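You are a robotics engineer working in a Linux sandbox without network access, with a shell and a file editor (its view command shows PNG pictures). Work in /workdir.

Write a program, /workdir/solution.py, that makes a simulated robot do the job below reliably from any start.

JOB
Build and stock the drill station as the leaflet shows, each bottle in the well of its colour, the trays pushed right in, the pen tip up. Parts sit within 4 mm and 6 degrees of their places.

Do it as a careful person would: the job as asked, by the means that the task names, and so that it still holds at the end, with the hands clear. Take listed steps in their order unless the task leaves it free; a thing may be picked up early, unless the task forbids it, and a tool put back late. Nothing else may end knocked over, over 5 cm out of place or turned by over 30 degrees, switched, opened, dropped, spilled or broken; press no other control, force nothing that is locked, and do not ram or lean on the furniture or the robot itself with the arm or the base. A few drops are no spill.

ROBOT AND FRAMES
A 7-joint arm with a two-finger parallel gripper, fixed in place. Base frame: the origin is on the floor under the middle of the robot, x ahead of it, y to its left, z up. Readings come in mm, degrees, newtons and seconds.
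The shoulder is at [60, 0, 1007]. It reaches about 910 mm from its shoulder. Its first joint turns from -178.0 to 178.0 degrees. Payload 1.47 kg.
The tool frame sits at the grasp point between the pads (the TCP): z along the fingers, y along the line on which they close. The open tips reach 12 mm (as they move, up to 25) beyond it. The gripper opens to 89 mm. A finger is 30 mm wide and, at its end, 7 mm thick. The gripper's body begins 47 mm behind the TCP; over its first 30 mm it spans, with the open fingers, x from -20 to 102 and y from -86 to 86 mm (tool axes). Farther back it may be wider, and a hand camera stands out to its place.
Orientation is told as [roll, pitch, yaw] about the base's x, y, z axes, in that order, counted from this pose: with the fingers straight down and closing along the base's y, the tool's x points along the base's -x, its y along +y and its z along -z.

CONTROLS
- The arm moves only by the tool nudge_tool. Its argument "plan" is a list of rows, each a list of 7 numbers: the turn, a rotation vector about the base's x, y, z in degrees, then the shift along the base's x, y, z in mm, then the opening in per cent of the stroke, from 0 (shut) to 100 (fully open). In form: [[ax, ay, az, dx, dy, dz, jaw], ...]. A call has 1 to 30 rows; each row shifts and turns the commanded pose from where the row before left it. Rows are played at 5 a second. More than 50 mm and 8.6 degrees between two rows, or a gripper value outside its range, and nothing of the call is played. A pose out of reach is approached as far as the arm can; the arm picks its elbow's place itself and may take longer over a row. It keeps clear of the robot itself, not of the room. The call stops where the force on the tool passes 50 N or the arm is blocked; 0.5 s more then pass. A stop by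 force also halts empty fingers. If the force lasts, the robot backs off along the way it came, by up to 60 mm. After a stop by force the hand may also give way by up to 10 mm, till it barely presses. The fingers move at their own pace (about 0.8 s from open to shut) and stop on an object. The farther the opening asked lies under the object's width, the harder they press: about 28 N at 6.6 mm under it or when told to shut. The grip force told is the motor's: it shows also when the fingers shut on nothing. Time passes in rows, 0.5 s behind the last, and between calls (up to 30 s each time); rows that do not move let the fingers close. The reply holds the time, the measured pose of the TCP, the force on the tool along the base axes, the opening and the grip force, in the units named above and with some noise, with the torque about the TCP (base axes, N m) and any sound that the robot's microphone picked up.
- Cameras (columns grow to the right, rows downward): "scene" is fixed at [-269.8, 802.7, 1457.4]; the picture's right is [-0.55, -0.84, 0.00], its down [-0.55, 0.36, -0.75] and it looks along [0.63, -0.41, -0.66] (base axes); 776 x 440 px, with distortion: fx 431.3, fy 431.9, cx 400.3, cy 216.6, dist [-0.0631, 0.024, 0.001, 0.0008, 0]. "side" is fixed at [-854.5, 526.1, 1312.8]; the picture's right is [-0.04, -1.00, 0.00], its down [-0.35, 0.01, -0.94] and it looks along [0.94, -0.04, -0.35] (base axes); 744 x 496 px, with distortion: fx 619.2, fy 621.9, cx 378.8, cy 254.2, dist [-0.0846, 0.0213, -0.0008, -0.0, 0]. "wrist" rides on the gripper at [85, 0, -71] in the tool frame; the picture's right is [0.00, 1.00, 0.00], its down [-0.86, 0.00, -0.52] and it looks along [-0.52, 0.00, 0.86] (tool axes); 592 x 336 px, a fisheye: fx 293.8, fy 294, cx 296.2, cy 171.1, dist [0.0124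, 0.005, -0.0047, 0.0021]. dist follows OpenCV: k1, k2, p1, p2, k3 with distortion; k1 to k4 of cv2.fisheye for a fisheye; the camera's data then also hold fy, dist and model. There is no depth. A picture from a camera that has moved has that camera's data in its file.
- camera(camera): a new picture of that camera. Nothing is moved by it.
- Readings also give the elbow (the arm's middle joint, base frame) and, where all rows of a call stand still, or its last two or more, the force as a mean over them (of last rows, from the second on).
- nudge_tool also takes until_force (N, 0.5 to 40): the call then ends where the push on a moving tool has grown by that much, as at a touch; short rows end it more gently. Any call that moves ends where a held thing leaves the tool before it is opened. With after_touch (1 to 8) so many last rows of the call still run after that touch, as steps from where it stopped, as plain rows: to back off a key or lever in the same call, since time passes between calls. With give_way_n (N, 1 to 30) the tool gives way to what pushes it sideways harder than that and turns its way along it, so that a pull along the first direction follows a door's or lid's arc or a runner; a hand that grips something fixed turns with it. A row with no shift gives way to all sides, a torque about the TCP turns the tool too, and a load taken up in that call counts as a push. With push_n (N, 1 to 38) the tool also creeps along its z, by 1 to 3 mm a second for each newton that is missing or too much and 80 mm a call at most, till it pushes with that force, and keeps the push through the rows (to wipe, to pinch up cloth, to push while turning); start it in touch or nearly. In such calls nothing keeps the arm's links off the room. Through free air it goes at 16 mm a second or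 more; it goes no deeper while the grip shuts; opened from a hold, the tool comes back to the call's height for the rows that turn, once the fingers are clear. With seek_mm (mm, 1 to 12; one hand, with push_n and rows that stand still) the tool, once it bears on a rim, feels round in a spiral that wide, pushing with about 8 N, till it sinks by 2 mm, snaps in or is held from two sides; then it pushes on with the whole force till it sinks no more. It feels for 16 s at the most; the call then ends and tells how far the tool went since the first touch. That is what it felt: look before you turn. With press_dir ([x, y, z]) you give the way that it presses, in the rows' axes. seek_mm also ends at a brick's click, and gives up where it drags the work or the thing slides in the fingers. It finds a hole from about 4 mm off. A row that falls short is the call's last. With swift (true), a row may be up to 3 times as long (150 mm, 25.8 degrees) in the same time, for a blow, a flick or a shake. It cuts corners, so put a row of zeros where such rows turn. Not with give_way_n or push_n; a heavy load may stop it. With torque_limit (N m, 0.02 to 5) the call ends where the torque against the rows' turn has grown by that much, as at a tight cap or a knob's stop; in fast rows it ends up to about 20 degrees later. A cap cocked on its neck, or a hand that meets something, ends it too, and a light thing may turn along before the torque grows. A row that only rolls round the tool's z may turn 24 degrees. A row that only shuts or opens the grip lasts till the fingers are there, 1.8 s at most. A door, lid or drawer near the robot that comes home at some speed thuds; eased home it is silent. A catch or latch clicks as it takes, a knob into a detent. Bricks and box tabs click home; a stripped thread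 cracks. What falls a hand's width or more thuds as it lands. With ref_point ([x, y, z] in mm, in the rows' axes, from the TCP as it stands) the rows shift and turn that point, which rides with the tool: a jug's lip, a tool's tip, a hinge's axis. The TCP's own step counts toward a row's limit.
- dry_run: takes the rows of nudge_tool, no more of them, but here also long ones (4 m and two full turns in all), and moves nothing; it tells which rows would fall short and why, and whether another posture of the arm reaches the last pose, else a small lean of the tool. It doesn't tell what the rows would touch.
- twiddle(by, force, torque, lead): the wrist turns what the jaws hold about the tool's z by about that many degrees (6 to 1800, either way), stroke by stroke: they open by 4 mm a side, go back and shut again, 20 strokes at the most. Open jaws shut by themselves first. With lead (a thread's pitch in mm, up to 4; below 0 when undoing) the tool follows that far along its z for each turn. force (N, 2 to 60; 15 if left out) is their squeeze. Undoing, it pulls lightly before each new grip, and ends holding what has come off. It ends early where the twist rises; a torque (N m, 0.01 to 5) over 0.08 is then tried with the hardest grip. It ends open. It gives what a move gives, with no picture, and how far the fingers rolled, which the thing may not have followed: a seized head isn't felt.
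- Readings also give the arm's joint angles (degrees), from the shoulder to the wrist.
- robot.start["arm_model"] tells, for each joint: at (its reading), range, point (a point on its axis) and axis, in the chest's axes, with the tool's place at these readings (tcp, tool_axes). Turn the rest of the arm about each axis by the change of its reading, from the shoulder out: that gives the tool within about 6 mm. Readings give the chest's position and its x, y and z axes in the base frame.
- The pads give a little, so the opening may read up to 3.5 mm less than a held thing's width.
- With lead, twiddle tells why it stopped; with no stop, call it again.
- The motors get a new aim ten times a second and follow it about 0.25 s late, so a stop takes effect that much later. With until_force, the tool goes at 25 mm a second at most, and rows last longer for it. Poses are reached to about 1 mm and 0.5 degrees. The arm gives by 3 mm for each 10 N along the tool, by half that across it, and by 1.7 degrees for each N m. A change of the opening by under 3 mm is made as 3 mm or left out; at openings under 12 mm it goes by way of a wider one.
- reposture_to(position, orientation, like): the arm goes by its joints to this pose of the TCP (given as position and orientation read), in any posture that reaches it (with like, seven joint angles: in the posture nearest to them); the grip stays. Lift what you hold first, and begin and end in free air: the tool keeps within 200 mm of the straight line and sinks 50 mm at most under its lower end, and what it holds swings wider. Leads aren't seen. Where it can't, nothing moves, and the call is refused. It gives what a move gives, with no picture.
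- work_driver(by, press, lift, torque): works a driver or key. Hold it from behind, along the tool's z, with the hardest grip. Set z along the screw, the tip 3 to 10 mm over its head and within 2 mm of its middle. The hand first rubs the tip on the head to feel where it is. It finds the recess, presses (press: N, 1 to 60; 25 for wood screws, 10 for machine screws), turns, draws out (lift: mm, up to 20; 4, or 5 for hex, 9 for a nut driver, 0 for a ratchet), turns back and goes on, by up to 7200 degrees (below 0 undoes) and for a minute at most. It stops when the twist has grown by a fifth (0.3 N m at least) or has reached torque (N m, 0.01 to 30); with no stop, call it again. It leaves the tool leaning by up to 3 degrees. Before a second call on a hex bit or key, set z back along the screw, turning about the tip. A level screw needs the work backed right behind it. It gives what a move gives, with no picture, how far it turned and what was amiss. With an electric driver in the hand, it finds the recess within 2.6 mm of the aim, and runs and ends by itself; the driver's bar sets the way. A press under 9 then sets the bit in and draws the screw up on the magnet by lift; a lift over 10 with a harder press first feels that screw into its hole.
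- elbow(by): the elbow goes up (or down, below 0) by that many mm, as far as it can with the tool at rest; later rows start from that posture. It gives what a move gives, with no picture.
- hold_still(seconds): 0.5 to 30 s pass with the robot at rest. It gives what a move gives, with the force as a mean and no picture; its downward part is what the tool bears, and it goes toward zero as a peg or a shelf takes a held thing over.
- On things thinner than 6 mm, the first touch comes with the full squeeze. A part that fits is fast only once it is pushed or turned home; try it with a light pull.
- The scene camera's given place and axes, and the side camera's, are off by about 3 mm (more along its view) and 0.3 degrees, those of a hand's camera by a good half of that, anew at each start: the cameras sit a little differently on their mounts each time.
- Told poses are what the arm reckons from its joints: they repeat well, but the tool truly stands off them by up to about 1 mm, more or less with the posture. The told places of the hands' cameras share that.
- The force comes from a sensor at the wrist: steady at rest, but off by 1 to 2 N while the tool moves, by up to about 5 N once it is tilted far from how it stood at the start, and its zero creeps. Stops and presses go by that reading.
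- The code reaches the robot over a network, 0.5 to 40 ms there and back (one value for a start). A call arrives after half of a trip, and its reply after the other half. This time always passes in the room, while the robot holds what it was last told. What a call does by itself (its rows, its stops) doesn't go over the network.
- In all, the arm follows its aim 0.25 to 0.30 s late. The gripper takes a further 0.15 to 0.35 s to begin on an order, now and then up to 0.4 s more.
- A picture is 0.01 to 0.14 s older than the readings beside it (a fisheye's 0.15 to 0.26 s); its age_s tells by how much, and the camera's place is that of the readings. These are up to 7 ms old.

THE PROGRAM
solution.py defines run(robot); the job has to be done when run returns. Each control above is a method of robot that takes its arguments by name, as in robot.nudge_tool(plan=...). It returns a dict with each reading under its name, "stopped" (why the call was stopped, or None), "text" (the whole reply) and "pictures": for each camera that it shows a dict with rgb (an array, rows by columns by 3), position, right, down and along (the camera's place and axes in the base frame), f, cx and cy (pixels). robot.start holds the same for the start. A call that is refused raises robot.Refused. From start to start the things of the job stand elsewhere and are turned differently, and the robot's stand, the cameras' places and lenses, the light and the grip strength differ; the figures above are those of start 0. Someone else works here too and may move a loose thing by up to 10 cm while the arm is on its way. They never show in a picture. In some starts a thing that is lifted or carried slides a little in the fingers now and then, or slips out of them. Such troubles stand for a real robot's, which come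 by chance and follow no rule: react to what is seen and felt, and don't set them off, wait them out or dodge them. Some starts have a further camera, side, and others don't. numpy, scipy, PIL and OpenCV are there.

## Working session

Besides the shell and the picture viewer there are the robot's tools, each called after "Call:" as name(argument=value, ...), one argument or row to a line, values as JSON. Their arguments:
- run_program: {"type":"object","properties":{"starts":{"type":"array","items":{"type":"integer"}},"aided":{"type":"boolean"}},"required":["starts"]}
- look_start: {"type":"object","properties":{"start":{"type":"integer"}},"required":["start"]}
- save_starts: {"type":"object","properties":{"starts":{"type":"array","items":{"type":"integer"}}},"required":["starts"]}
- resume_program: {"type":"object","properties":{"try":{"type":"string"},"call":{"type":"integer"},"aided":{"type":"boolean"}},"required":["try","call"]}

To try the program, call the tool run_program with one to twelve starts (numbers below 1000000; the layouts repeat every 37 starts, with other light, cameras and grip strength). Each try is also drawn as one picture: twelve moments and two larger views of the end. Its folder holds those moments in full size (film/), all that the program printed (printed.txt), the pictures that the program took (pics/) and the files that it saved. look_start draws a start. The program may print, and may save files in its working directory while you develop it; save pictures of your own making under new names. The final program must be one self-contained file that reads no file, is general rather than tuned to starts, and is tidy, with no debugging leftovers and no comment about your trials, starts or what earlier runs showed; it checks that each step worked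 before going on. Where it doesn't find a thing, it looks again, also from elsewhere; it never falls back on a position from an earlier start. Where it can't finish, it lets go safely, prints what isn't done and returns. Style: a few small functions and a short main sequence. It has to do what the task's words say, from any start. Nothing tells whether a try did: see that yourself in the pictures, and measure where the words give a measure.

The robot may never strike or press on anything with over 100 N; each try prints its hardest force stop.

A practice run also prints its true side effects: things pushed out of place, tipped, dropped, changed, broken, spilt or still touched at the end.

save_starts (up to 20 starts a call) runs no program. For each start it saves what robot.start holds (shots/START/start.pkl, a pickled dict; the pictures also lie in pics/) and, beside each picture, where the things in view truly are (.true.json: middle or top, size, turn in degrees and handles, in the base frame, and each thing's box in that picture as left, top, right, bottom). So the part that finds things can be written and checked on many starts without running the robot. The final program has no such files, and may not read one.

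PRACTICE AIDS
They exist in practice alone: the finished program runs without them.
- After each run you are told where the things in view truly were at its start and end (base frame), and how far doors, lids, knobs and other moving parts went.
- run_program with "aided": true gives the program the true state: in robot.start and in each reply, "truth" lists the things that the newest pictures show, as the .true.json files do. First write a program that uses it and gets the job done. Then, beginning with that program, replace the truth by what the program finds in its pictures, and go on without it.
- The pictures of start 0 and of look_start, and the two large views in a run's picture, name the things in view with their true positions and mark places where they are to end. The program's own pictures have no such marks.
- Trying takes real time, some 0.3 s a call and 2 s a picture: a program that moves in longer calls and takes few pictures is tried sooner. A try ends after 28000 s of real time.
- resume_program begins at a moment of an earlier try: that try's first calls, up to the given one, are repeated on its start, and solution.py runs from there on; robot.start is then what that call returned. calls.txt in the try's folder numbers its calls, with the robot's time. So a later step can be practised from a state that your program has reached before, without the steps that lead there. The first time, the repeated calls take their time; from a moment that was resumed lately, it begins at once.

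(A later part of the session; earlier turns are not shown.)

```bash
cd /workdir && ls && cat resume.py && cat r.py && cat build.py && wc -l src/*.py
```

```text
a.png
all_truth.txt
b1.py
build.py
cal0.npy
col1.py
dev.py
ed.py
ends.py
ends2.py
leaflets.pkl
lg.sh
m1.py
m2.py
m3.py
meas.py
o1.txt
o2.txt
pen28.pkl
pen4.pkl
pics
r.py
reg.pkl
resume.py
runs
shots
skipb.py
solution.py
src
src_017
src_021
src_022
src_023
src_026
src_027
src_028
src_029
start0
t1.py
t10.py
t11.py
t12.py
t13.py
t14.py
t15.py
t16.py
t17.py
t18.py
t19.py
t2.py
t20.py
t21.py
t22.py
t23.py
t24.py
t25.py
t26.py
t27.py
t28.py
t29.py
t3.py
t30.py
t31.py
t32.py
t33.py
t34.py
t35.py
t36.py
t37.py
t38.py
t39.py
t4.py
t40.py
t41.py
t42.py
t43.py
t44.py
t45.py
t46.py
t47.py
t48.py
t49.py
t5.py
t50.py
t51.py
t52.py
t53.py
t54.py
t55.py
t56.py
t57.py
t58.py
t59.py
t6.py
t60.py
t61.py
t62.py
t63.py
t64.py
t65.py
t66.py
t67.py
t68.py
t69.py
t69b.py
t7.py
t8.py
t9.py
util.py
v
x1.py
x2.py
x3.py
xlib.py
"""resume.py RUN PIC [body.py]: writes r.py which restores the bench as at that picture; prints the call number."""
import sys,pickle,base64,re,zlib
from util import load
d,pic=sys.argv[1],int(sys.argv[2]); S=pickle.load(open(f'runs/{d}/states.pkl','rb')); pic%=len(S); st=dict(S[pic])
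calls=[l.split() for l in open(f'runs/{d}/calls.txt')]; n=[int(c[0]) for c in calls if c[-1]=='camera'][pic]
s0=pickle.load(open(f'runs/{d}/start.pkl','rb')) if __import__('os').path.exists(f'runs/{d}/start.pkl') else load(int(d.split('start')[1])%37)
for name,g,P,sc in st['fits']:
    if sc>.42 and name!=st['held']: st['poses'][name]=P
st.update(fits=None,cam=None,model={k:s0[k] for k in('arm_model','chest position')})
body=open(sys.argv[3]).read() if len(sys.argv)>3 else 'def body(bench, steps):\n    build(bench, [[s] for s in steps if s[0] not in bench.fitted])\n'
open('r.py','w').write(f'''
import base64, zlib
{body}
def _run(robot):
    st = pickle.loads(zlib.decompress(base64.b64decode({base64.b64encode(zlib.compress(pickle.dumps(st)))!r})))
    robot.start.update(st["model"])
    bench, steps = Bench(robot), sum(leaflet_steps(), [])
    bench.things += [p for p, _ in steps] + [bench.rack, leaflet_part()]
    for t in bench.things:
        t.pose = st["poses"].get(t.name)
        if t.name == st["held"]: bench.held, bench.hold, bench.arm.jaw = t, st["hold"], 0
    if not bench.held: bench.arm.jaw = bench.arm.opening
    bench.mount, bench.balance = st["mount"], st["balance"]
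    bench.fitted = [p for p, seat in steps if p.pose is not None and p is not bench.held and norm((p.pose - bench.base.pose @ seat.pose)[:3, 3]) < 8]
    body(bench, steps)
''')
print('resume at call',n,'held',st['held'],st['why'])

import base64, zlib
def body(bench, steps):
    build(bench, [[s] for s in steps if s[0] not in bench.fitted])

def _run(robot):
    st = pickle.loads(zlib.decompress(base64.b64decode(b'eJyNmHtcjNkfx1NT6eaSitwKrxJ+0sUluzXn6DbWECEVUTPNM6ZMzZiLGhVJjDSLzLhkLRHR+q1Lq7VavzlJUhKldrP5SdFMk9YkKilbv2dmqt39rVee88fM83zP53yf9/me73MuTzLpiJ2VnrYkyZwkJAGHw5ZJbGKFMVyRc3gkh4c5xwjZgigaj0cTySTm4TwskhPLF/CEkQKZVCYx1CplEuNYhk4ilVH19sh8RtBlYtlqmRN1BJVEJe2VsQwlhgyBiItpGukzPWRp+3T1BpIRnrKAgIBl/XjR/lD1BDJ6mk9yXdVh2698XqCmkGDrJ/6vQLH5irdzEoJRxQO8NKXCTXnl1+twe8BepT/F5wUYPS5w7/PAVYipKaMEUG+g2LU6jOEeD0OMA8sffuxv07VP/Hqo/tPlDZDhGBJjDheLjYrdLKPAdbaZeDkhMYzhCGMFMhaJZazpKsvk7x0di6MXXUqE3f1toNb/ea4hCaCyp48DTr/GwIXxxTlbXnWDK47rrXzIZOBGMxG04rrGRdUvg0bywMWMWb1rS0ZCOy/vyrZ2DEVSbdsMjXmItLN8VhOumzwtEwR1WBUSQ6fT2LTYSOwTpAb4zSh8GOb/OQwsy08NgnmCWAR8ipKB+akUnVcSC2MzZAH4Pwf/Hy4IAzDoH3wRrg1zP+ai/4cevlNDOlST4RhZEh5KbPwMuRw+xpdpc5tO438qGH8SzzE3+9iVrQS52ILVft8qgY31dxNc9G/LEbX+iWHKdphu5aKxo6fuJlqdn2RGCmnnC/KoQ97VXybsgI+Pz/FgWDWQm0u30c/PqpH7hvfgoWwDXPfz+h/LxcSIjdkYjcnGhk+wLPXdm/u2/Q6UZvVWTPAMGKdUfTlzUrH8nPMMNFGRAndU1GnsiFWt0x1+ObGsCFWRGS4eiy6774bPzJ+kHrOoIl+Z8mF+Hb1E3hzepyUtzuzd3mtEkJTEo0VuGRZzV0Nt2uvRzaAj/cpz+3lK8MuaVuo4hxK5VZD6vU1WKvSaf1VjRyaHdDq3A9KTO3uRnPNzRH2EqQCOV40//N2ObPLrlIqerQ33ySK/fi2mQeNS7wn3CWNyOMxhMSfHHfHxNG1G/OWsVaYLlMi95EFHXsNNeZrfnKLV1GSYL8E0dpC4X6bV+VuM+cMyvo4s3r0pQZrDhaX9W9bXG9XK5+++41c3vYKcZvuHFtPSVN0yYRlBTBM2xhTY86MYw+doJjNn7Jq9SlC5Z2tnaYESLE8TLZ2UtxadzjozszM/Hq7LGJd4v0CJ3lsa9VBx3fO8g4UxSjpycTu7JihzJ1wRxj29/tBStIIreUW7wADrTlXLNVOVhRPsGFVBkNWUF7WZRQA261Bqt49IidhKqfTKPSXyu1eyZ3ffJrSErQoMzUqA3QWOu6/fU4LubS/+5Y3rtsZdLZhyfA0SdnoXM/E5tJH+UkX1B8jh2sczp1poyFTFRj04rO/XUOz/mGhg6WwhZi/QLE7Dsaodze6PqFeg6BL3O8qwZtSy4cDjBYtLyC6hNdbXFRz4S66rxg5izut0xv9NSLC+VyO/ebmv2GZ/CrxzxyDc/86vZMloUPwq+Cd5ZY0uCY4ddLs1mXAScKNit3yelRVOFzuFK8B8UmPyzKpmEHZZ2D3DMZncvXt6vsKPBvk2zzV2VJEcodXZT3KrrVpUR3bKz4mbYJgK2a4pIe5zq8nzIk1DCl9UycNW6VjfKvaLpxBlNRNhbDYn7vO0x2tUl6ksBUh9dCS4vbQZ/OoQNZI5+xqZnrG12vUaB06+IdXY0Q59nW6a5MpU0be18r6pyyiO/mKo4Htdj2bXyIM9n6xPXFRGViEd7b6f9LOnEo6sAKOxP88aECSK/zleAebpHXw6qaAZWF18PCKbfIc8kVExdUkWC578fb/GjrzL4rW6sqKTI/3+qJdbFRxXzO7dBT0jgLE955m8vPWR58rAcrLly14t6/MxzhcJZwG+UuETa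wD+mmEMezpHIGAP/5rJfnTqidxZCRwxoD+tVY1WXOox6N9GRyqFxQFjdyEsl44ucmhVg7s/VtiH4Lo3q4PvJlmHgCegEdI7dsEWQYLKJ5mK9kxZlKlsZ6A2g1kszZxw24N+4dwKgtAWHB4tdjNGhPf6gzO39+yvBJ4TDDtOtKhBgxfG+E9QLGiV6T8w9Y6Deq6+idktasSro104i+sSb/Q9lJaHoBybN0clH5Oh8Rh62biqSITOMDtlttHokTTUow3nnXgrd9TiQKK8A+lLgNfef1aTWKVGlPURqrbDlcCEuz9vq/Ua0NQrWB3SkQSN9lUeVR2uRL5/KIz24Trl4erzX7QHg+qFq3K7/BLglOWdCouzIaDeMbi+y3k1KPSVrsN3oiCUZN3vSiXIa76Zh2GxRHA/zKG8vJVRCeazfVOu4TgXzzjkSA+tBBy779tPt+yEXh5+yVdUapDeVPv2Nq57FxLWVmsSAjq2JX8/3V8Eu2pnLDQL2IB63H6AuabeIPDU2LsaXGGw8O7ZlURnB+37RoA27Jp4U22zGhnHCFR5xypBbG1RSPOrGNShDj9wjMqHz9bPbP75GB7cmCNZTbhuy7z6Y12GdqA7KJU790MyPHcpzeHyOTbinvBJyqcHgvycnv52nHbEt//2AESTwUy7RhCgpYqSnDWHCM8FRm8fzgsGbiM9Sl0+rAUf1LmMLRQhZFRd9fadFowax+zx7MJ1pF3TZ/vPYoJjovbevradcM4LmtNikyDwy4SeZSIHJiiVnfkG14Ga8Ur/20RTwYIr5HHZhHi/zn8mNnulBiHWS9wuiSvBU2lF04Twp3JOa9Q32X0J8EbEa1fcjsJXOu/V6KqnUbknkBVaQZ+31nexCN7YcLwJy3ktL3SZMWVHohWgSAP6tPPZydL3J78iGl3tqkaAtozFKP6QrUS2Z5URXvhG2+Cps+2S9E1gbUz0lQzDHdC133G8N74xN3xEe96G6yy3FavNsjFgl/F2bfoXcfAy95bYo30JWrWRO+2lbTQQqjimnZqNmEd5+rMAohvwOFq8PZcz/Abc8pLNjd/clGC02IkZYt4Mxp55H93SW0A2mO0kyFiXCuNNZ2rsqFSq01kdPVc0cc1j+W1WV9eIdzSY3enOrWqokgeNfqDaH4XIeSm6Dfj7fUZjbYiuEwb42XRYSsmTg1kWAS2IFX7TPfToS5S5Mfqd7ckSsgHkzDxdvxea2xVo7GBevE53OO/849Wni8hmAYfyjbdyIF9s1mbyey459HiSw6NDD8i7Zun23weZopTdpcQohRKDSFqM5sTIjBLw8X+DOJZIJiGxOZwtMs1hmoGxteczExovJvzPW32aQLZR5kSBFO+DYU6ddyhQr5Fy2Wp7IwXcMPXiZteaUmBotMaUQEHntusu4BoLTY0XpTDi+6k/BbbuwSSG2mVJ40rjrRBr0LJR4MAFprVu1Buwbkz+i/XT2pGDWmbWZ7XBhYNaOJwW05xTo2IFg5QwYOAZg6EcusCIVK/6TfulggLt3LWFAnnLNR89KnTVoYOP9383WO2s/WiiqxamD1qrBtxsLdNeEKqOf6h1RYHbfLWPpMDNfG0DvJMkWnwUf7CP/2CngDd/6QRq9piShJYmU4CS9GqZxHrF3/sIMlVk7/XqSAr4Jph8aeH2MRTQ1uPTF5ZRNdB6if2GwomLKEDR28xO9zlKARMXvmid7DNX11oR+kNlYuqPuPMjLY1X07Io6GHSOnaH3bTB1m8ta/m2uE7nk4J8cme7BLnRdK0Hbihots4nBQ2SYxIjPhs/FWl7maYrmMRAEMnV5XJ85UDoh6LjrdSFHt+gcjjscFo8NhShQa9DT/87xpAVDOlm/7WPw1AKJaMiWRhfgE9z/ChBFCdWS4duZupGdGhE4MF4Xd4Ihc7/A36egsY=')))
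    robot.start.update(st["model"])
    bench, steps = Bench(robot), sum(leaflet_steps(), [])
    bench.things += [p for p, _ in steps] + [bench.rack, leaflet_part()]
    for t in bench.things:
        t.pose = st["poses"].get(t.name)
        if t.name == st["held"]: bench.held, bench.hold, bench.arm.jaw = t, st["hold"], 0
    if not bench.held: bench.arm.jaw = bench.arm.opening
    bench.mount, bench.balance = st["mount"], st["balance"]
    bench.fitted = [p for p, seat in steps if p.pose is not None and p is not bench.held and norm((p.pose - bench.base.pose @ seat.pose)[:3, 3]) < 8]
    body(bench, steps)
import glob,sys
fs=sorted(glob.glob('/workdir/src/[a-y]_*.py'))+(['/workdir/src/z_debug.py'] if 'dev' in sys.argv else [])+[a for a in sys.argv[1:] if a.endswith('.py')]
s=''.join(open(f).read() for f in fs).rstrip()+'\n'
open('/workdir/solution.py','w').write(s); compile(s,'s','exec'); print(len(s.splitlines()),'lines')
  161 src/a_geo.py
  215 src/b_parts.py
  326 src/c_see.py
  191 src/d_arm.py
  290 src/e_bench.py
  207 src/f_plan.py
  351 src/g_job.py
  121 src/z_debug.py
 1862 total
```

```bash
cd /workdir && cat src/e_bench.py src/f_plan.py
```

```text
# ---------------------------------------------------------------- the bench: what is where

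SURE, SEEN, CONFIRMED = 0.62, 0.42, 0.24    # the agreement that ends a search; counts as found; as still there
TABLE_DROP = 267.0                      # about how far the table lies under the shoulder
TABLE = box(span(2400), span(2400), (-200, 0))
WALLS = [box(span(200, end * 700), span(1600), (0, 800)) for end in (-1, 1)]     # the table may end at a wall
COLUMN = turned([(60, -600), (60, 60)])
# where on the table to look (from the base's middle), from how far, and the hand's spin and lean
SURVEY_LOOKS = (((-330, -30, 390, 0, 15), (-400, -40, 330, 70, 10), (340, -10, 400, 0, 15), (390, -40, 340, -70, 10),
                 (290, 50, 330, 0, 25)),
                ((-300, 60, 420, 40, 25), (-330, -130, 380, -30, 10), (330, -130, 380, 30, 10),
                 (330, 80, 400, -40, 25)))
# the same from where a part was lost, with the half width of the area to search
SEARCH_LOOKS = ((150, ((0, 0, 300, 80, 0), (0, 0, 320, 0, 35), (0, 0, 300, -80, 0))),
                (250, ((0, 100, 380, 0, 35), (0, -100, 380, 0, 0))),
                (420, ((-230, 0, 400, 0, 20), (230, 0, 400, 0, 20), (-230, 0, 350, 60, 5), (230, 0, 350, -60, 5))))


class Bench:
    """The arm, and what it knows of the things on the table."""

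    def __init__(self, robot):
        self.arm, self.base, self.rack = Arm(robot), base_part(), rack_part()
        self.things, self.mount, self.balance = [self.base], np.eye(4), np.ones(3)
        self.held = self.hold = None    # the part in the fingers and its pose in the tool frame
        self.fitted = []                # the parts that are in their seats
        self.doubtful = []              # those of them that no picture has shown to be right in
        self.shunned = []               # the room that the wrist was bound for when the arm met something
        self.barred = []                # the postures to which no way was found

    @property
    def table(self):
        return self.base.pose @ shift(z=-BASE_HEIGHT)

    @property
    def headroom(self):
        """How high loose things stand over the table; any of them may have been moved."""
        loose = [thing for thing in self.things if thing.grips and not thing.slots and thing not in self.fitted]
        return MAT + 2 + max((np.ptp(thing.corners[:, 2]) for thing in loose), default=50)

    def scene(self, *without):
        return [piece for thing in self.things if thing.pose is not None and thing not in without + (self.held,)
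                for piece in thing.placed()]

    def obstacles(self, *without, headroom=0.0):
        square = self.table
        if self.rack.pose is not None:  # it stands squarer on the table than the base does
            square[:3, :3] = self.rack.pose[:3, :3]
        room = [(TABLE, self.table @ shift(z=headroom)), (COLUMN, shift(*self.arm.shoulder))]
        return self.scene(*without) + room + [(wall, square) for wall in WALLS] + self.shunned

    def load(self, tool):
        return self.held.placed(tool @ self.hold) if self.held else []

    def snap(self):
        self.arm.rest()                 # the picture lags behind the arm
        picture = self.arm.robot.camera(camera="wrist")["pictures"]["wrist"]
        view = View(picture, hand_at(self.arm.tool, self.arm.opening)[:6])
        view.correct(self.mount, self.balance)
        return view

    def room(self, joints, obstacles):
        """How far the hand, the wrist and the load keep from the obstacles in this posture."""
        tool = self.arm.forward(joints)[0]
        return clearance(hand_at(tool, self.arm.opening) + self.arm.links(joints) + self.load(tool), obstacles)

    def strides(self, start, end):
        """The postures on the way between two. A load goes in short steps, so that it is not flung if it slips."""
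        offset, rotation = difference(self.arm.forward(start)[0], self.arm.forward(end)[0])
        laden = max(norm(offset) / 40, norm(rotation) / 25) if self.held else 0
        return list(np.linspace(start, end, 2 + int(max(abs(end - start)[[0, 4, 5]].max() / 75, laden)))[1:])

    def route(self, end):
        """Postures that lead to the end clear of everything, the arm raised no more than need be."""
        start, obstacles = self.arm.joints, self.obstacles(headroom=self.headroom)
        margin = min(15, self.room(start, obstacles) - 3, self.room(end, obstacles) - 3)

        def free(a, b):
            count = int(abs(b - a) @ [0.5, 0.5, 0.3, 0.4, 0.2, 0.2, 0.1]) + 3
            return all(self.room(joints, obstacles) > margin for joints in np.linspace(a, b, count)[1:])

        for detour in self.arm.detours(start, end, haven=carry(self.table, 250 * UP)):
            legs = list(zip([start] + detour, detour + [end]))
            if all(free(*leg) for leg in legs):
                return [joints for leg in legs for joints in self.strides(*leg)]
        raise Barred("no free way")

    def swing(self, joints, tool=None):
        stopped = self.arm.swing(joints, tool)
        self.check_load(stopped)
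        if stopped:
            self.shunned += self.arm.links(joints)[:1]
        self.check(stopped)

    def travel(self, tool, joints):
        """Goes to a posture; where the way is barred, straight up first and straight down at the end."""
        arm = self.arm
        for lift in (0, 80, 160):
            high = shift(z=lift) @ tool
            end = arm.solve(high, joints) if lift else None
            try:
                for via in self.route(joints if end is None else end)[:-1]:
                    self.swing(via)
                if end is None:
                    return self.swing(joints, tool)
                self.swing(end, high)
                return self.check(arm.glide(tool))
            except Barred:
                self.check(arm.advance(80 * UP * (arm.tool[2, 3] < arm.shoulder[2] + 100)))
        self.shunned, self.barred = [], self.barred + [joints]
        raise Barred("the arm finds no way")

    def attainable(self, joints):
        return all(abs(joints - barred).max() > 12 for barred in self.barred)

    def check_load(self, stopped=None):
        if self.held and stopped:
            self.arm.grip(0)            # fingers that have lost their load take a moment to shut
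        if self.held and self.arm.opening < 2.5:
            raise Setback(f"the {self.held.name} slipped out of the fingers")

    def check(self, stopped):
        """Raises if the load is gone or a move in free air was stopped."""
        self.check_load(stopped)
        if stopped:
            raise Setback(f"a move was stopped: {stopped}")

    def look(self, point, distance, spin=0, lean=20):
        """Views of a point: one, or none if it is out of reach. Spin 0 has the base's length across the picture."""
        arm = self.arm
        bearing, heading = arm.bearing(point), np.degrees(np.arctan2(*self.base.pose[1::-1, 1]))
        for tilt in sorted(range(0, 56, 5), key=lambda tilt: abs(tilt - lean)):
            tool = turn(z=bearing) @ turn(y=-tilt) @ turn(z=heading - bearing + spin + 180) @ DOWN
            tool[:3, 3] = point - tool[:3, :3] @ (CAMERA + distance * GAZE)
            joints = arm.solve(tool, arm.postures(tool)[0])
            if joints is not None and clearance(hand_at(tool, STROKE) + arm.links(joints),
                                                self.obstacles(headroom=self.headroom)) > 20:
                try:
                    self.travel(tool, joints)
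                except Barred:
                    break
                if not self.held and arm.jaw < STROKE:
                    arm.grip(STROKE)
                return [self.snap()]
        return []

    def vacant(self, part, pose, *holder):
        """Tells whether the other things leave the part room at this pose. It may reach into the base's hollows."""
        sunk = any(solid.gap(carry(inv(at) @ pose, part.middle)[None]) < 0 for solid, at in self.scene(part)[:1])
        solids = part.placed(pose) + part.placed(shift(z=4) @ pose)     # there is no room under what lies on a mat
        return not sunk and clearance(solids, self.scene(part, self.base, *holder)) > -2.5

    def credit(self, part, pose, views):
        """The most that a lost part's agreement counts for: it has to show twice, and to be possible."""
        local, middle = inv(self.base.pose) @ pose, carry(pose, part.middle)
        socketed = local[2, 2] > 0.97 and any(norm(local[:2, 3] - mark.centre[:2]) < 8 for mark in self.base.marks)
        if not socketed and clearance(part.placed(pose), self.base.placed()) < -4:
            return 0.0
        if sum(norm(middle - mirage) < 15 for mirage in part.mirages) > 1:
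            return 0.0
        return sorted(agreement(part, pose, [view], self.scene(part)) for view in views)[-2:][0] + 0.2

    def likeliest(self, part, guesses, views, spread, *holder):
        """The best fit from guesses that are off by up to spread, and how well it agrees."""
        scene, reaches = self.scene(part), (5, 3, 2, 1.5) if spread[0] < 25 else (10, 6, 4, 2)
        found = [settle(part, guess, views, scene, spread, 0.04, reaches) for guess in guesses]
        found += [settle(part, part.end_for_end(pose), views, scene, spread, 0.04, reaches)
                  for pose, _ in sorted(found, key=score_of)[-2:]]
        found = [(pose, score if part.last_seen is None else min(score, self.credit(part, pose, views)))
                 for pose, score in found if score > SEEN and self.vacant(part, pose, *holder)]
        return max(found + [(None, 0)], key=score_of)

    def guesses(self, part, rests, views, area, size, cell, count):
        for rest in rests:
            poses = candidates(part, rest, views, area, size, cell)
            yield from islice((pose for pose in poses if self.vacant(part, pose)), count)

    def grounded(self, part, pose, views):
        """The pose refitted at the height of the table or a mat, if it is about there."""
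        height = carry(inv(self.table) @ pose, part.corners)[:, 2].min()
        above = min(height, height - MAT, key=abs)
        if above > 4:
            return pose
        return fit(part, shift(z=-above) @ pose, views, self.scene(part), (8, 8, 0.01, 0.01, 0.01, 5))[0]

    def search(self, part, views, area, size, cell=2.0):
        """Finds a part in the rack or within an area of the table; its pose is None if it is not seen there."""
        slots = [] if self.rack.pose is None else [self.rack.pose @ shift(end * slot) @ turn(z=spin)
                                                   for slot in part.slots for end in (-1, 1) for spin in (0, 180)]
        slots = [slot for slot in slots if self.vacant(part, slot, self.rack)]
        pose, score = self.likeliest(part, slots, views, (10, 10, 0.5), self.rack)
        if score > SEEN:
            part.berth = part.pose = pose
            return True
        guesses = self.guesses(part, part.rests, views, area, size, cell, int(2 * cell))
        pose, score = self.likeliest(part, guesses, views, [5 * cell] * 3)
        sure = score > SURE or score > SEEN and hollow_shows(part, pose, views, self.scene(part))
        if not sure and part.last_seen is not None and len(views) > 1:
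            rough = chain(self.guesses(part, part.tumbles(), views, area, size, 3.0, 1), part.jolts() * 2)
            guesses = [grope(part, guess, views, self.scene(part)) for guess in rough]
            guesses += [part.overturned(pose)] if score > SEEN and part.hollow else []
            askew, better = self.likeliest(part, guesses, views, (5, 5, 5), self.rack)
            if better > max(score, SEEN) + 0.08:
                pose, score = askew, better
        part.pose = None if score < SEEN else self.grounded(part, pose, views) if cell < 4 else pose
        return part.pose is not None


def measure_base(bench):
    """Measures the base and the hand camera from close by; returns the views, or none if the base is not there."""
    base = bench.base
    views = [view for how in ((330, 0, 20), (270, 90, 0), (270, -90, 0), (260, 0, 0))
             for view in bench.look(base.pose[:3, 3], *how)]
    if len(views) < 2:
        return []
    base.pose, _ = fit(base, base.pose, views[:1], [], (30, 30, 10, 0.01, 0.01, 10), reaches=(12, 8, 5))
    base.pose, mount = calibrate(base, views)
    for view in views:
        view.correct(mount, np.ones(3))
    if agreement(base, base.pose, views, []) < 0.6:
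        return []
    bench.mount, bench.balance = mount, colour_cast(base, views)
    for view in views:
        view.correct(bench.mount, bench.balance)
    return views


def find_base(bench, views):
    """Finds the base in these views or, failing that, by looking round; returns close views of it."""
    base, foot = bench.base, shift(*bench.arm.shoulder) @ shift(z=-TABLE_DROP)
    for bearing in (30, -10, 70, 30):
        if bench.search(base, views, foot @ shift(400), (450, 800), cell=4.0):
            close = measure_base(bench)
            if close:
                return close
        base.pose = foot @ turn(z=bearing) @ shift(450, 0, BASE_HEIGHT) @ turn(z=-90)
        views = [view for view in views if view.hand] + bench.look(base.pose[:3, 3], 450)
    raise Setback("the base was not found")


def survey(bench, parts):
    """Finds the base, the leaflet behind it, and the rack and the parts on both sides of it."""
    first = [View(picture) for picture in bench.arm.robot.start["pictures"].values()]
    views, leaflet = find_base(bench, first), leaflet_part()
    fixed = [view for view in first if view.lens["model"] != "fisheye"]
    for view in fixed:
        view.correct(np.eye(4), colour_cast(bench.base, [view]))
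    things = sorted([bench.rack] + parts, key=lambda thing: -thing.solids[0].radius)
    bench.things += [leaflet] + things
    bench.search(leaflet, fixed + views, bench.table @ shift(0, 280), (450, 200), cell=6.0)
    for looks in SURVEY_LOOKS:
        views += [view for x, y, *how in looks for view in bench.look(carry(bench.table, np.array([x, y, 0])), *how)]
        missing = [thing for thing in things if thing.pose is None]
        if all([bench.search(thing, views, bench.table @ shift(0, -40), (620, 240)) for thing in missing]):
            return


def track_base(bench, views, lost=False):
    """Brings the base's pose, and that of all that stands in it, up to date; tells whether it was seen."""
    base, before = bench.base, bench.base.pose
    scene, guesses = bench.scene(base) + bench.load(bench.arm.tool), around(before, 6)
    if lost:
        scene, guesses = [], candidates(base, base.rests[0], views, bench.table, (130, 130), 3)[:6]
    pose, score = best_fit(base, guesses, views, scene, (4, 4, 0.3, 0.01, 0.01, 2), 0.6)
    if score > SEEN:
        for thing in bench.fitted + [base]:
            thing.pose = pose @ inv(before) @ thing.pose
    return score > SEEN


def look_round(bench, part, near):
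    """Searches for a part near a point, and then further off."""
    views, area = [], shift(*near[:2] - bench.table[:2, 3]) @ bench.table
    for size, looks in SEARCH_LOOKS:
        views += [view for x, y, *how in looks for view in bench.look(carry(area, np.array([x, y, 0])), *how)]
        if views and bench.search(part, views, area, (size, min(size, 320))):
            return True
    return False


def find_again(bench, part):
    """Looks for a part whose place is not known; one that turns up far from where it was lost gets a closer look."""
    near = bench.table[:3, 3] if part.last_seen is None else part.last_seen
    if not look_round(bench, part, near):
        print(f"the {part.name} was not found")
        return False
    found = carry(part.pose, part.middle)
    return norm((found - near)[:2]) < 110 or look_round(bench, part.lose(), found)


# ---------------------------------------------------------------- choosing how to take a part

@dataclass(eq=False)
class Seat:
    """Where a part is to go, in the station's frame."""
    pose: np.ndarray
    depth: float                # how far it slides in
    way_out: tuple = (0, 0, 1)
    ride: float = 0.0           # how high over its seat it slides
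    final: bool = True          # False where it is only set down

    def short_by(self, distance):
        """The shift, in the station's frame, of a part that still has so far to go."""
        return distance * np.array(self.way_out, float) + (0, 0, self.ride)


@dataclass(eq=False)
class Passage:
    """The hand's way between free air and a part: straight down from the hover, then along the lane."""
    tool: np.ndarray
    hover: np.ndarray
    postures: list              # (cost, joints at the hover), the easiest first
    opening: float

    @property
    def rise(self):
        return self.hover[2, 3] - self.tool[2, 3]


class Plan:
    """A grip with its two passages; goal is the seat's pose, or one that is alike."""

    def __init__(self, grip, seat, taking, placing, goal):
        self.grip, self.seat, self.taking, self.placing, self.goal = grip, seat, taking, placing, goal
        self.cost, self.start, self.end = min(
            ((grip.cost + first + second + abs(start - end) @ [1, 1, 1, 1, 2, 1, 0.5] / 120, start, end)
             for (first, start), (second, end) in product(taking.postures, placing.postures)), key=first_of)


def lean(tool):
    return angle(tool[:3, 2], np.array([0, 0, -1]))


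def alike(part, pose):
    """All poses in which the part looks as at this one."""
    return [pose @ turn(z=spin) for spin in range(0, 360, part.period or 15)]


class Planner:
    """Finds ways to move one part while all else stays where it is."""

    def __init__(self, bench, part):
        self.arm, self.part, self.station, self.known = bench.arm, part, bench.base.pose, {}
        self.scene, self.obstacles, self.attainable = bench.scene(part), bench.obstacles(part), bench.attainable
        self.roomy = self.scene + [(TABLE, bench.table @ shift(z=bench.headroom))]
        self.berth_free = part.berth is not None and bench.vacant(part, part.berth, bench.rack)

    def passage(self, grip, pose, lane=(0, 0, 0), gaps=(8, 4.5)):
        """The way to the part at a pose with this grip, or None. The fingers stand off by the wider gap if they can."""
        key = (np.round(pose @ grip.tool, 2) + 0).tobytes(), grip.width, gaps
            self.known[key] = self.sweep(grip, pose, np.array(lane), gaps)

    def sweep(self, grip, pose, lane, gaps):
        arm, part, tool = self.arm, self.part, pose @ grip.tool
        if not arm.within_reach(tool):
            return None
        wide, narrow = (clearance(hand_at(tool, grip.width + 2 * gap), self.obstacles) for gap in gaps)
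        gap, least = (gaps[0], wide) if wide > min(narrow, 4) - 0.5 else (gaps[1], narrow)
        steps = [share * lane for share in np.linspace(0, 1, 1 + int(norm(lane) / 20))[1:]]
        steps += [lane + (0, 0, height) for height in range(12, 220, 12)]
        tools, opening = [tool], grip.width + 2 * gap
        for step in steps:
            tools.insert(0, shift(*step) @ tool)
            hand = hand_at(tools[0], opening)
            least = min(least, clearance(hand, self.obstacles))
            if least < 0.8:
                return None
            if step[2] > 40 and min(clearance(hand, self.roomy + part.placed(pose)),
                                    clearance(part.placed(shift(*step) @ pose), self.roomy)) > 22:
                break
        cost, postures = lean(tool) / 10 + max(5 - least, 0) + (gaps[0] - gap) / 2, []
        for guess in arm.postures(tool):
            track = arm.follow(tools[:-1:2] + [tool], guess)
            if track and self.attainable(track[0]) and all(clearance(arm.links(j), self.obstacles) > 0 for j in track):
                postures.append((cost + max(map(arm.strain, track)), track[0]))
        return Passage(tool, tools[0], sorted(postures, key=first_of), opening) if postures else None

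    def promising(self, pairs):
        """Of (pose, grip) pairs, those with the hand from above, the easiest first."""
        def effort(pair):
            tool = pair[0] @ pair[1].tool
            return lean(tool) / 10 + abs(self.arm.roll(tool)) / 90 + pair[1].cost

        return sorted((pair for pair in pairs if lean(pair[0] @ pair[1].tool) < 58), key=effort)

    def takings(self, pose):
        """The grips that can get at the part at a pose, with their passages."""
        for _, grip in self.promising([(pose, grip) for grip in self.part.grips]):
            if passage := self.passage(grip, pose):
                yield grip, passage

    def way_in(self, grip, seat):
        """The best (passage, goal) that brings the part, held with this grip, into the seat, or None."""
        lane = self.station[:3, :3] @ seat.short_by(seat.depth + 8) * (seat.ride > 0)
        found = [(self.passage(grip, self.station @ goal, lane, (5, 3)), goal)
                 for goal, _ in self.promising([(goal, grip) for goal in alike(self.part, seat.pose)])]
        return min(filter(first_of, found), key=lambda entry: entry[0].postures[0][0], default=None)

    def best(self, pose, seat, enough):
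        """The best of the first few plans that move the part from a pose into a seat, or None."""
        plans = (Plan(grip, seat, taking, *placing)
                 for grip, taking in self.takings(pose) if (placing := self.way_in(grip, seat)))
        return min(islice(plans, enough), key=lambda plan: plan.cost, default=None)

    def spots(self, rest):
        """Free places before the base where the part could be set down, turned as in this pose."""
        rest = shift(z=-BASE_HEIGHT) @ self.part.resting(rest, MAT - 1 if rest[2, 2] > 0.99 else 0)
        yaws = sorted(range(-150, 181, 30), key=abs) if self.part.period or abs(rest[2, 2]) < 0.99 else [0]
        for y, yaw in product((-108, -135), yaws):
            poses = [shift(x, y) @ turn(z=yaw) @ rest for x in (30, 0, 60, -30, 90, -60, 120)]
            rooms = [clearance(self.part.placed(self.station @ pose), self.scene) // 5 for pose in poses]
            if max(rooms) > 0:
                yield Seat(poses[np.argmax(rooms)], 0, final=False)

    def stopovers(self):
        """Where the part would rest no less upright than it did: in the rack, or on the table."""
        part = self.part
        if self.berth_free:
            yield Seat(inv(self.station) @ part.berth, TAB, final=False)
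        for rest in part.rests[bool(part.slots):]:
            if rest[2, 2] > part.pose[2, 2] - 0.6:
                yield from self.spots(rest)

    def anywhere(self):
        return chain(self.stopovers(), self.spots(self.part.pose))

    def move(self, seat):
        """A plan that leads into the seat, to a stopover from which one does, or at least into the open; or None."""
        pose = self.part.pose
        direct = self.best(pose, seat, 6)
        if direct and direct.cost < 22:
            return direct
        choices = [(direct.cost, direct)] if direct else []
        for stopover in self.stopovers():
            onward = self.best(self.station @ stopover.pose, seat, 1)
            first = onward and self.best(pose, stopover, 3)
            if first:
                risk = max(-100 - carry(stopover.pose, self.part.middle)[1], 0) / 10     # near the table's edge
                choices.append(((first.cost + onward.cost) / 2 + 10 + risk, first))
        if choices:
            return min(choices, key=first_of)[1]
        return next(filter(None, (self.best(pose, stopover, 3) for stopover in self.anywhere())), None)

    def onward(self, hold, seats):
        """A plan that brings the held part, as it now sits in the fingers, into one of the seats or sets it down."""
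        arm = self.arm
        grip, here = Grip(inv(hold), arm.opening), Passage(arm.tool, arm.tool, [(0, arm.joints)], arm.opening)
        for seat in chain(seats, self.anywhere()):
            if placing := self.way_in(grip, seat):
                return Plan(grip, seat, here, *placing)
        raise Setback(f"the {self.part.name} cannot be put down as it is held")

    def rakes(self, way):
        """Ways for the shut hand to get behind the part or on its top: passage, point, bite and longest stroke."""
        part, corners = self.part, carry(self.part.pose, self.part.corners)
        top = corners[corners[:, 2] > corners[:, 2].max() - 1.5].mean(0)
        ends = carry(part.pose, np.outer([0.25, 1.75], part.middle))[:, :2]
        holds = [(np.r_[end, corners[:, 2].min() + 2], -way, -1.5, 120) for end in ends]
        # a round thing rolls out from under the tips, so its stroke is short
        holds += [(top - trail * way, UP, 1.2, 40 if part.period else 2 * trail) for trail in (4, 10)]
        for (point, out, bite, longest), tilt, spin in product(holds, (0, 20, 45), range(0, 360, 90)):
            tool = turn(z=self.arm.bearing(top)) @ turn(y=-tilt) @ turn(z=spin) @ DOWN
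            tips = carry(tool, np.vstack([finger.corners for finger in hand_solids(0)[:2]]))
            tips = tips[tips[:, 2] < tips[:, 2].min() + 0.5]
            tool = shift(*point - tips[tips @ way < (tips @ way).min() + 3].mean(0)) @ tool
            while clearance(hand_at(tool, 0), part.placed()) < 2:
                tool, point = shift(*out) @ tool, point + out
            if passage := self.passage(Grip(inv(part.pose) @ tool, 0), part.pose, gaps=(0, 0)):
                yield passage, point, bite, longest

    def strokes(self):
        """All ways to draw the part along without its hitting anything: cost, end pose, passage, bite and stroke."""
        part = self.part
        least = min(clearance(part.placed(), self.scene) - 1, 3)
        for way in (turn(z=heading)[:3, 0] for heading in range(0, 360, 30)):
            snagged = sum(at @ way > 0.75 for at in part.snags)
            for passage, point, bite, longest in self.rakes(way):
                for stroke in np.linspace(0, longest * way, 7)[1:]:
                    pose = part.dragged(point, stroke)
                    room = clearance(part.placed(pose), self.scene)
                    if min(room, clearance(hand_at(shift(*stroke) @ passage.tool, 0), self.scene)) < least:
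                        break
                    distance = norm((carry(pose, part.middle) - self.arm.shoulder)[:2])
                    remote = 0.2 * max(abs(distance - 450) - 100, 0)
                    cost = remote - min(room, 15) + bite + passage.postures[0][0] / 10 + 15 * snagged
                    yield cost, pose, passage, bite, stroke

    def raking(self):
        """The passage, bite and stroke by which the shut fingers best draw the part to where it can be gripped."""
        strokes = [] if self.part.pose is self.part.berth else sorted(self.strokes(), key=first_of)
        if not strokes:
            raise Setback(f"the fingers cannot get at the {self.part.name}")
        return next((stroke for stroke in strokes if any(self.takings(stroke[1]))), strokes[0])[2:]
```

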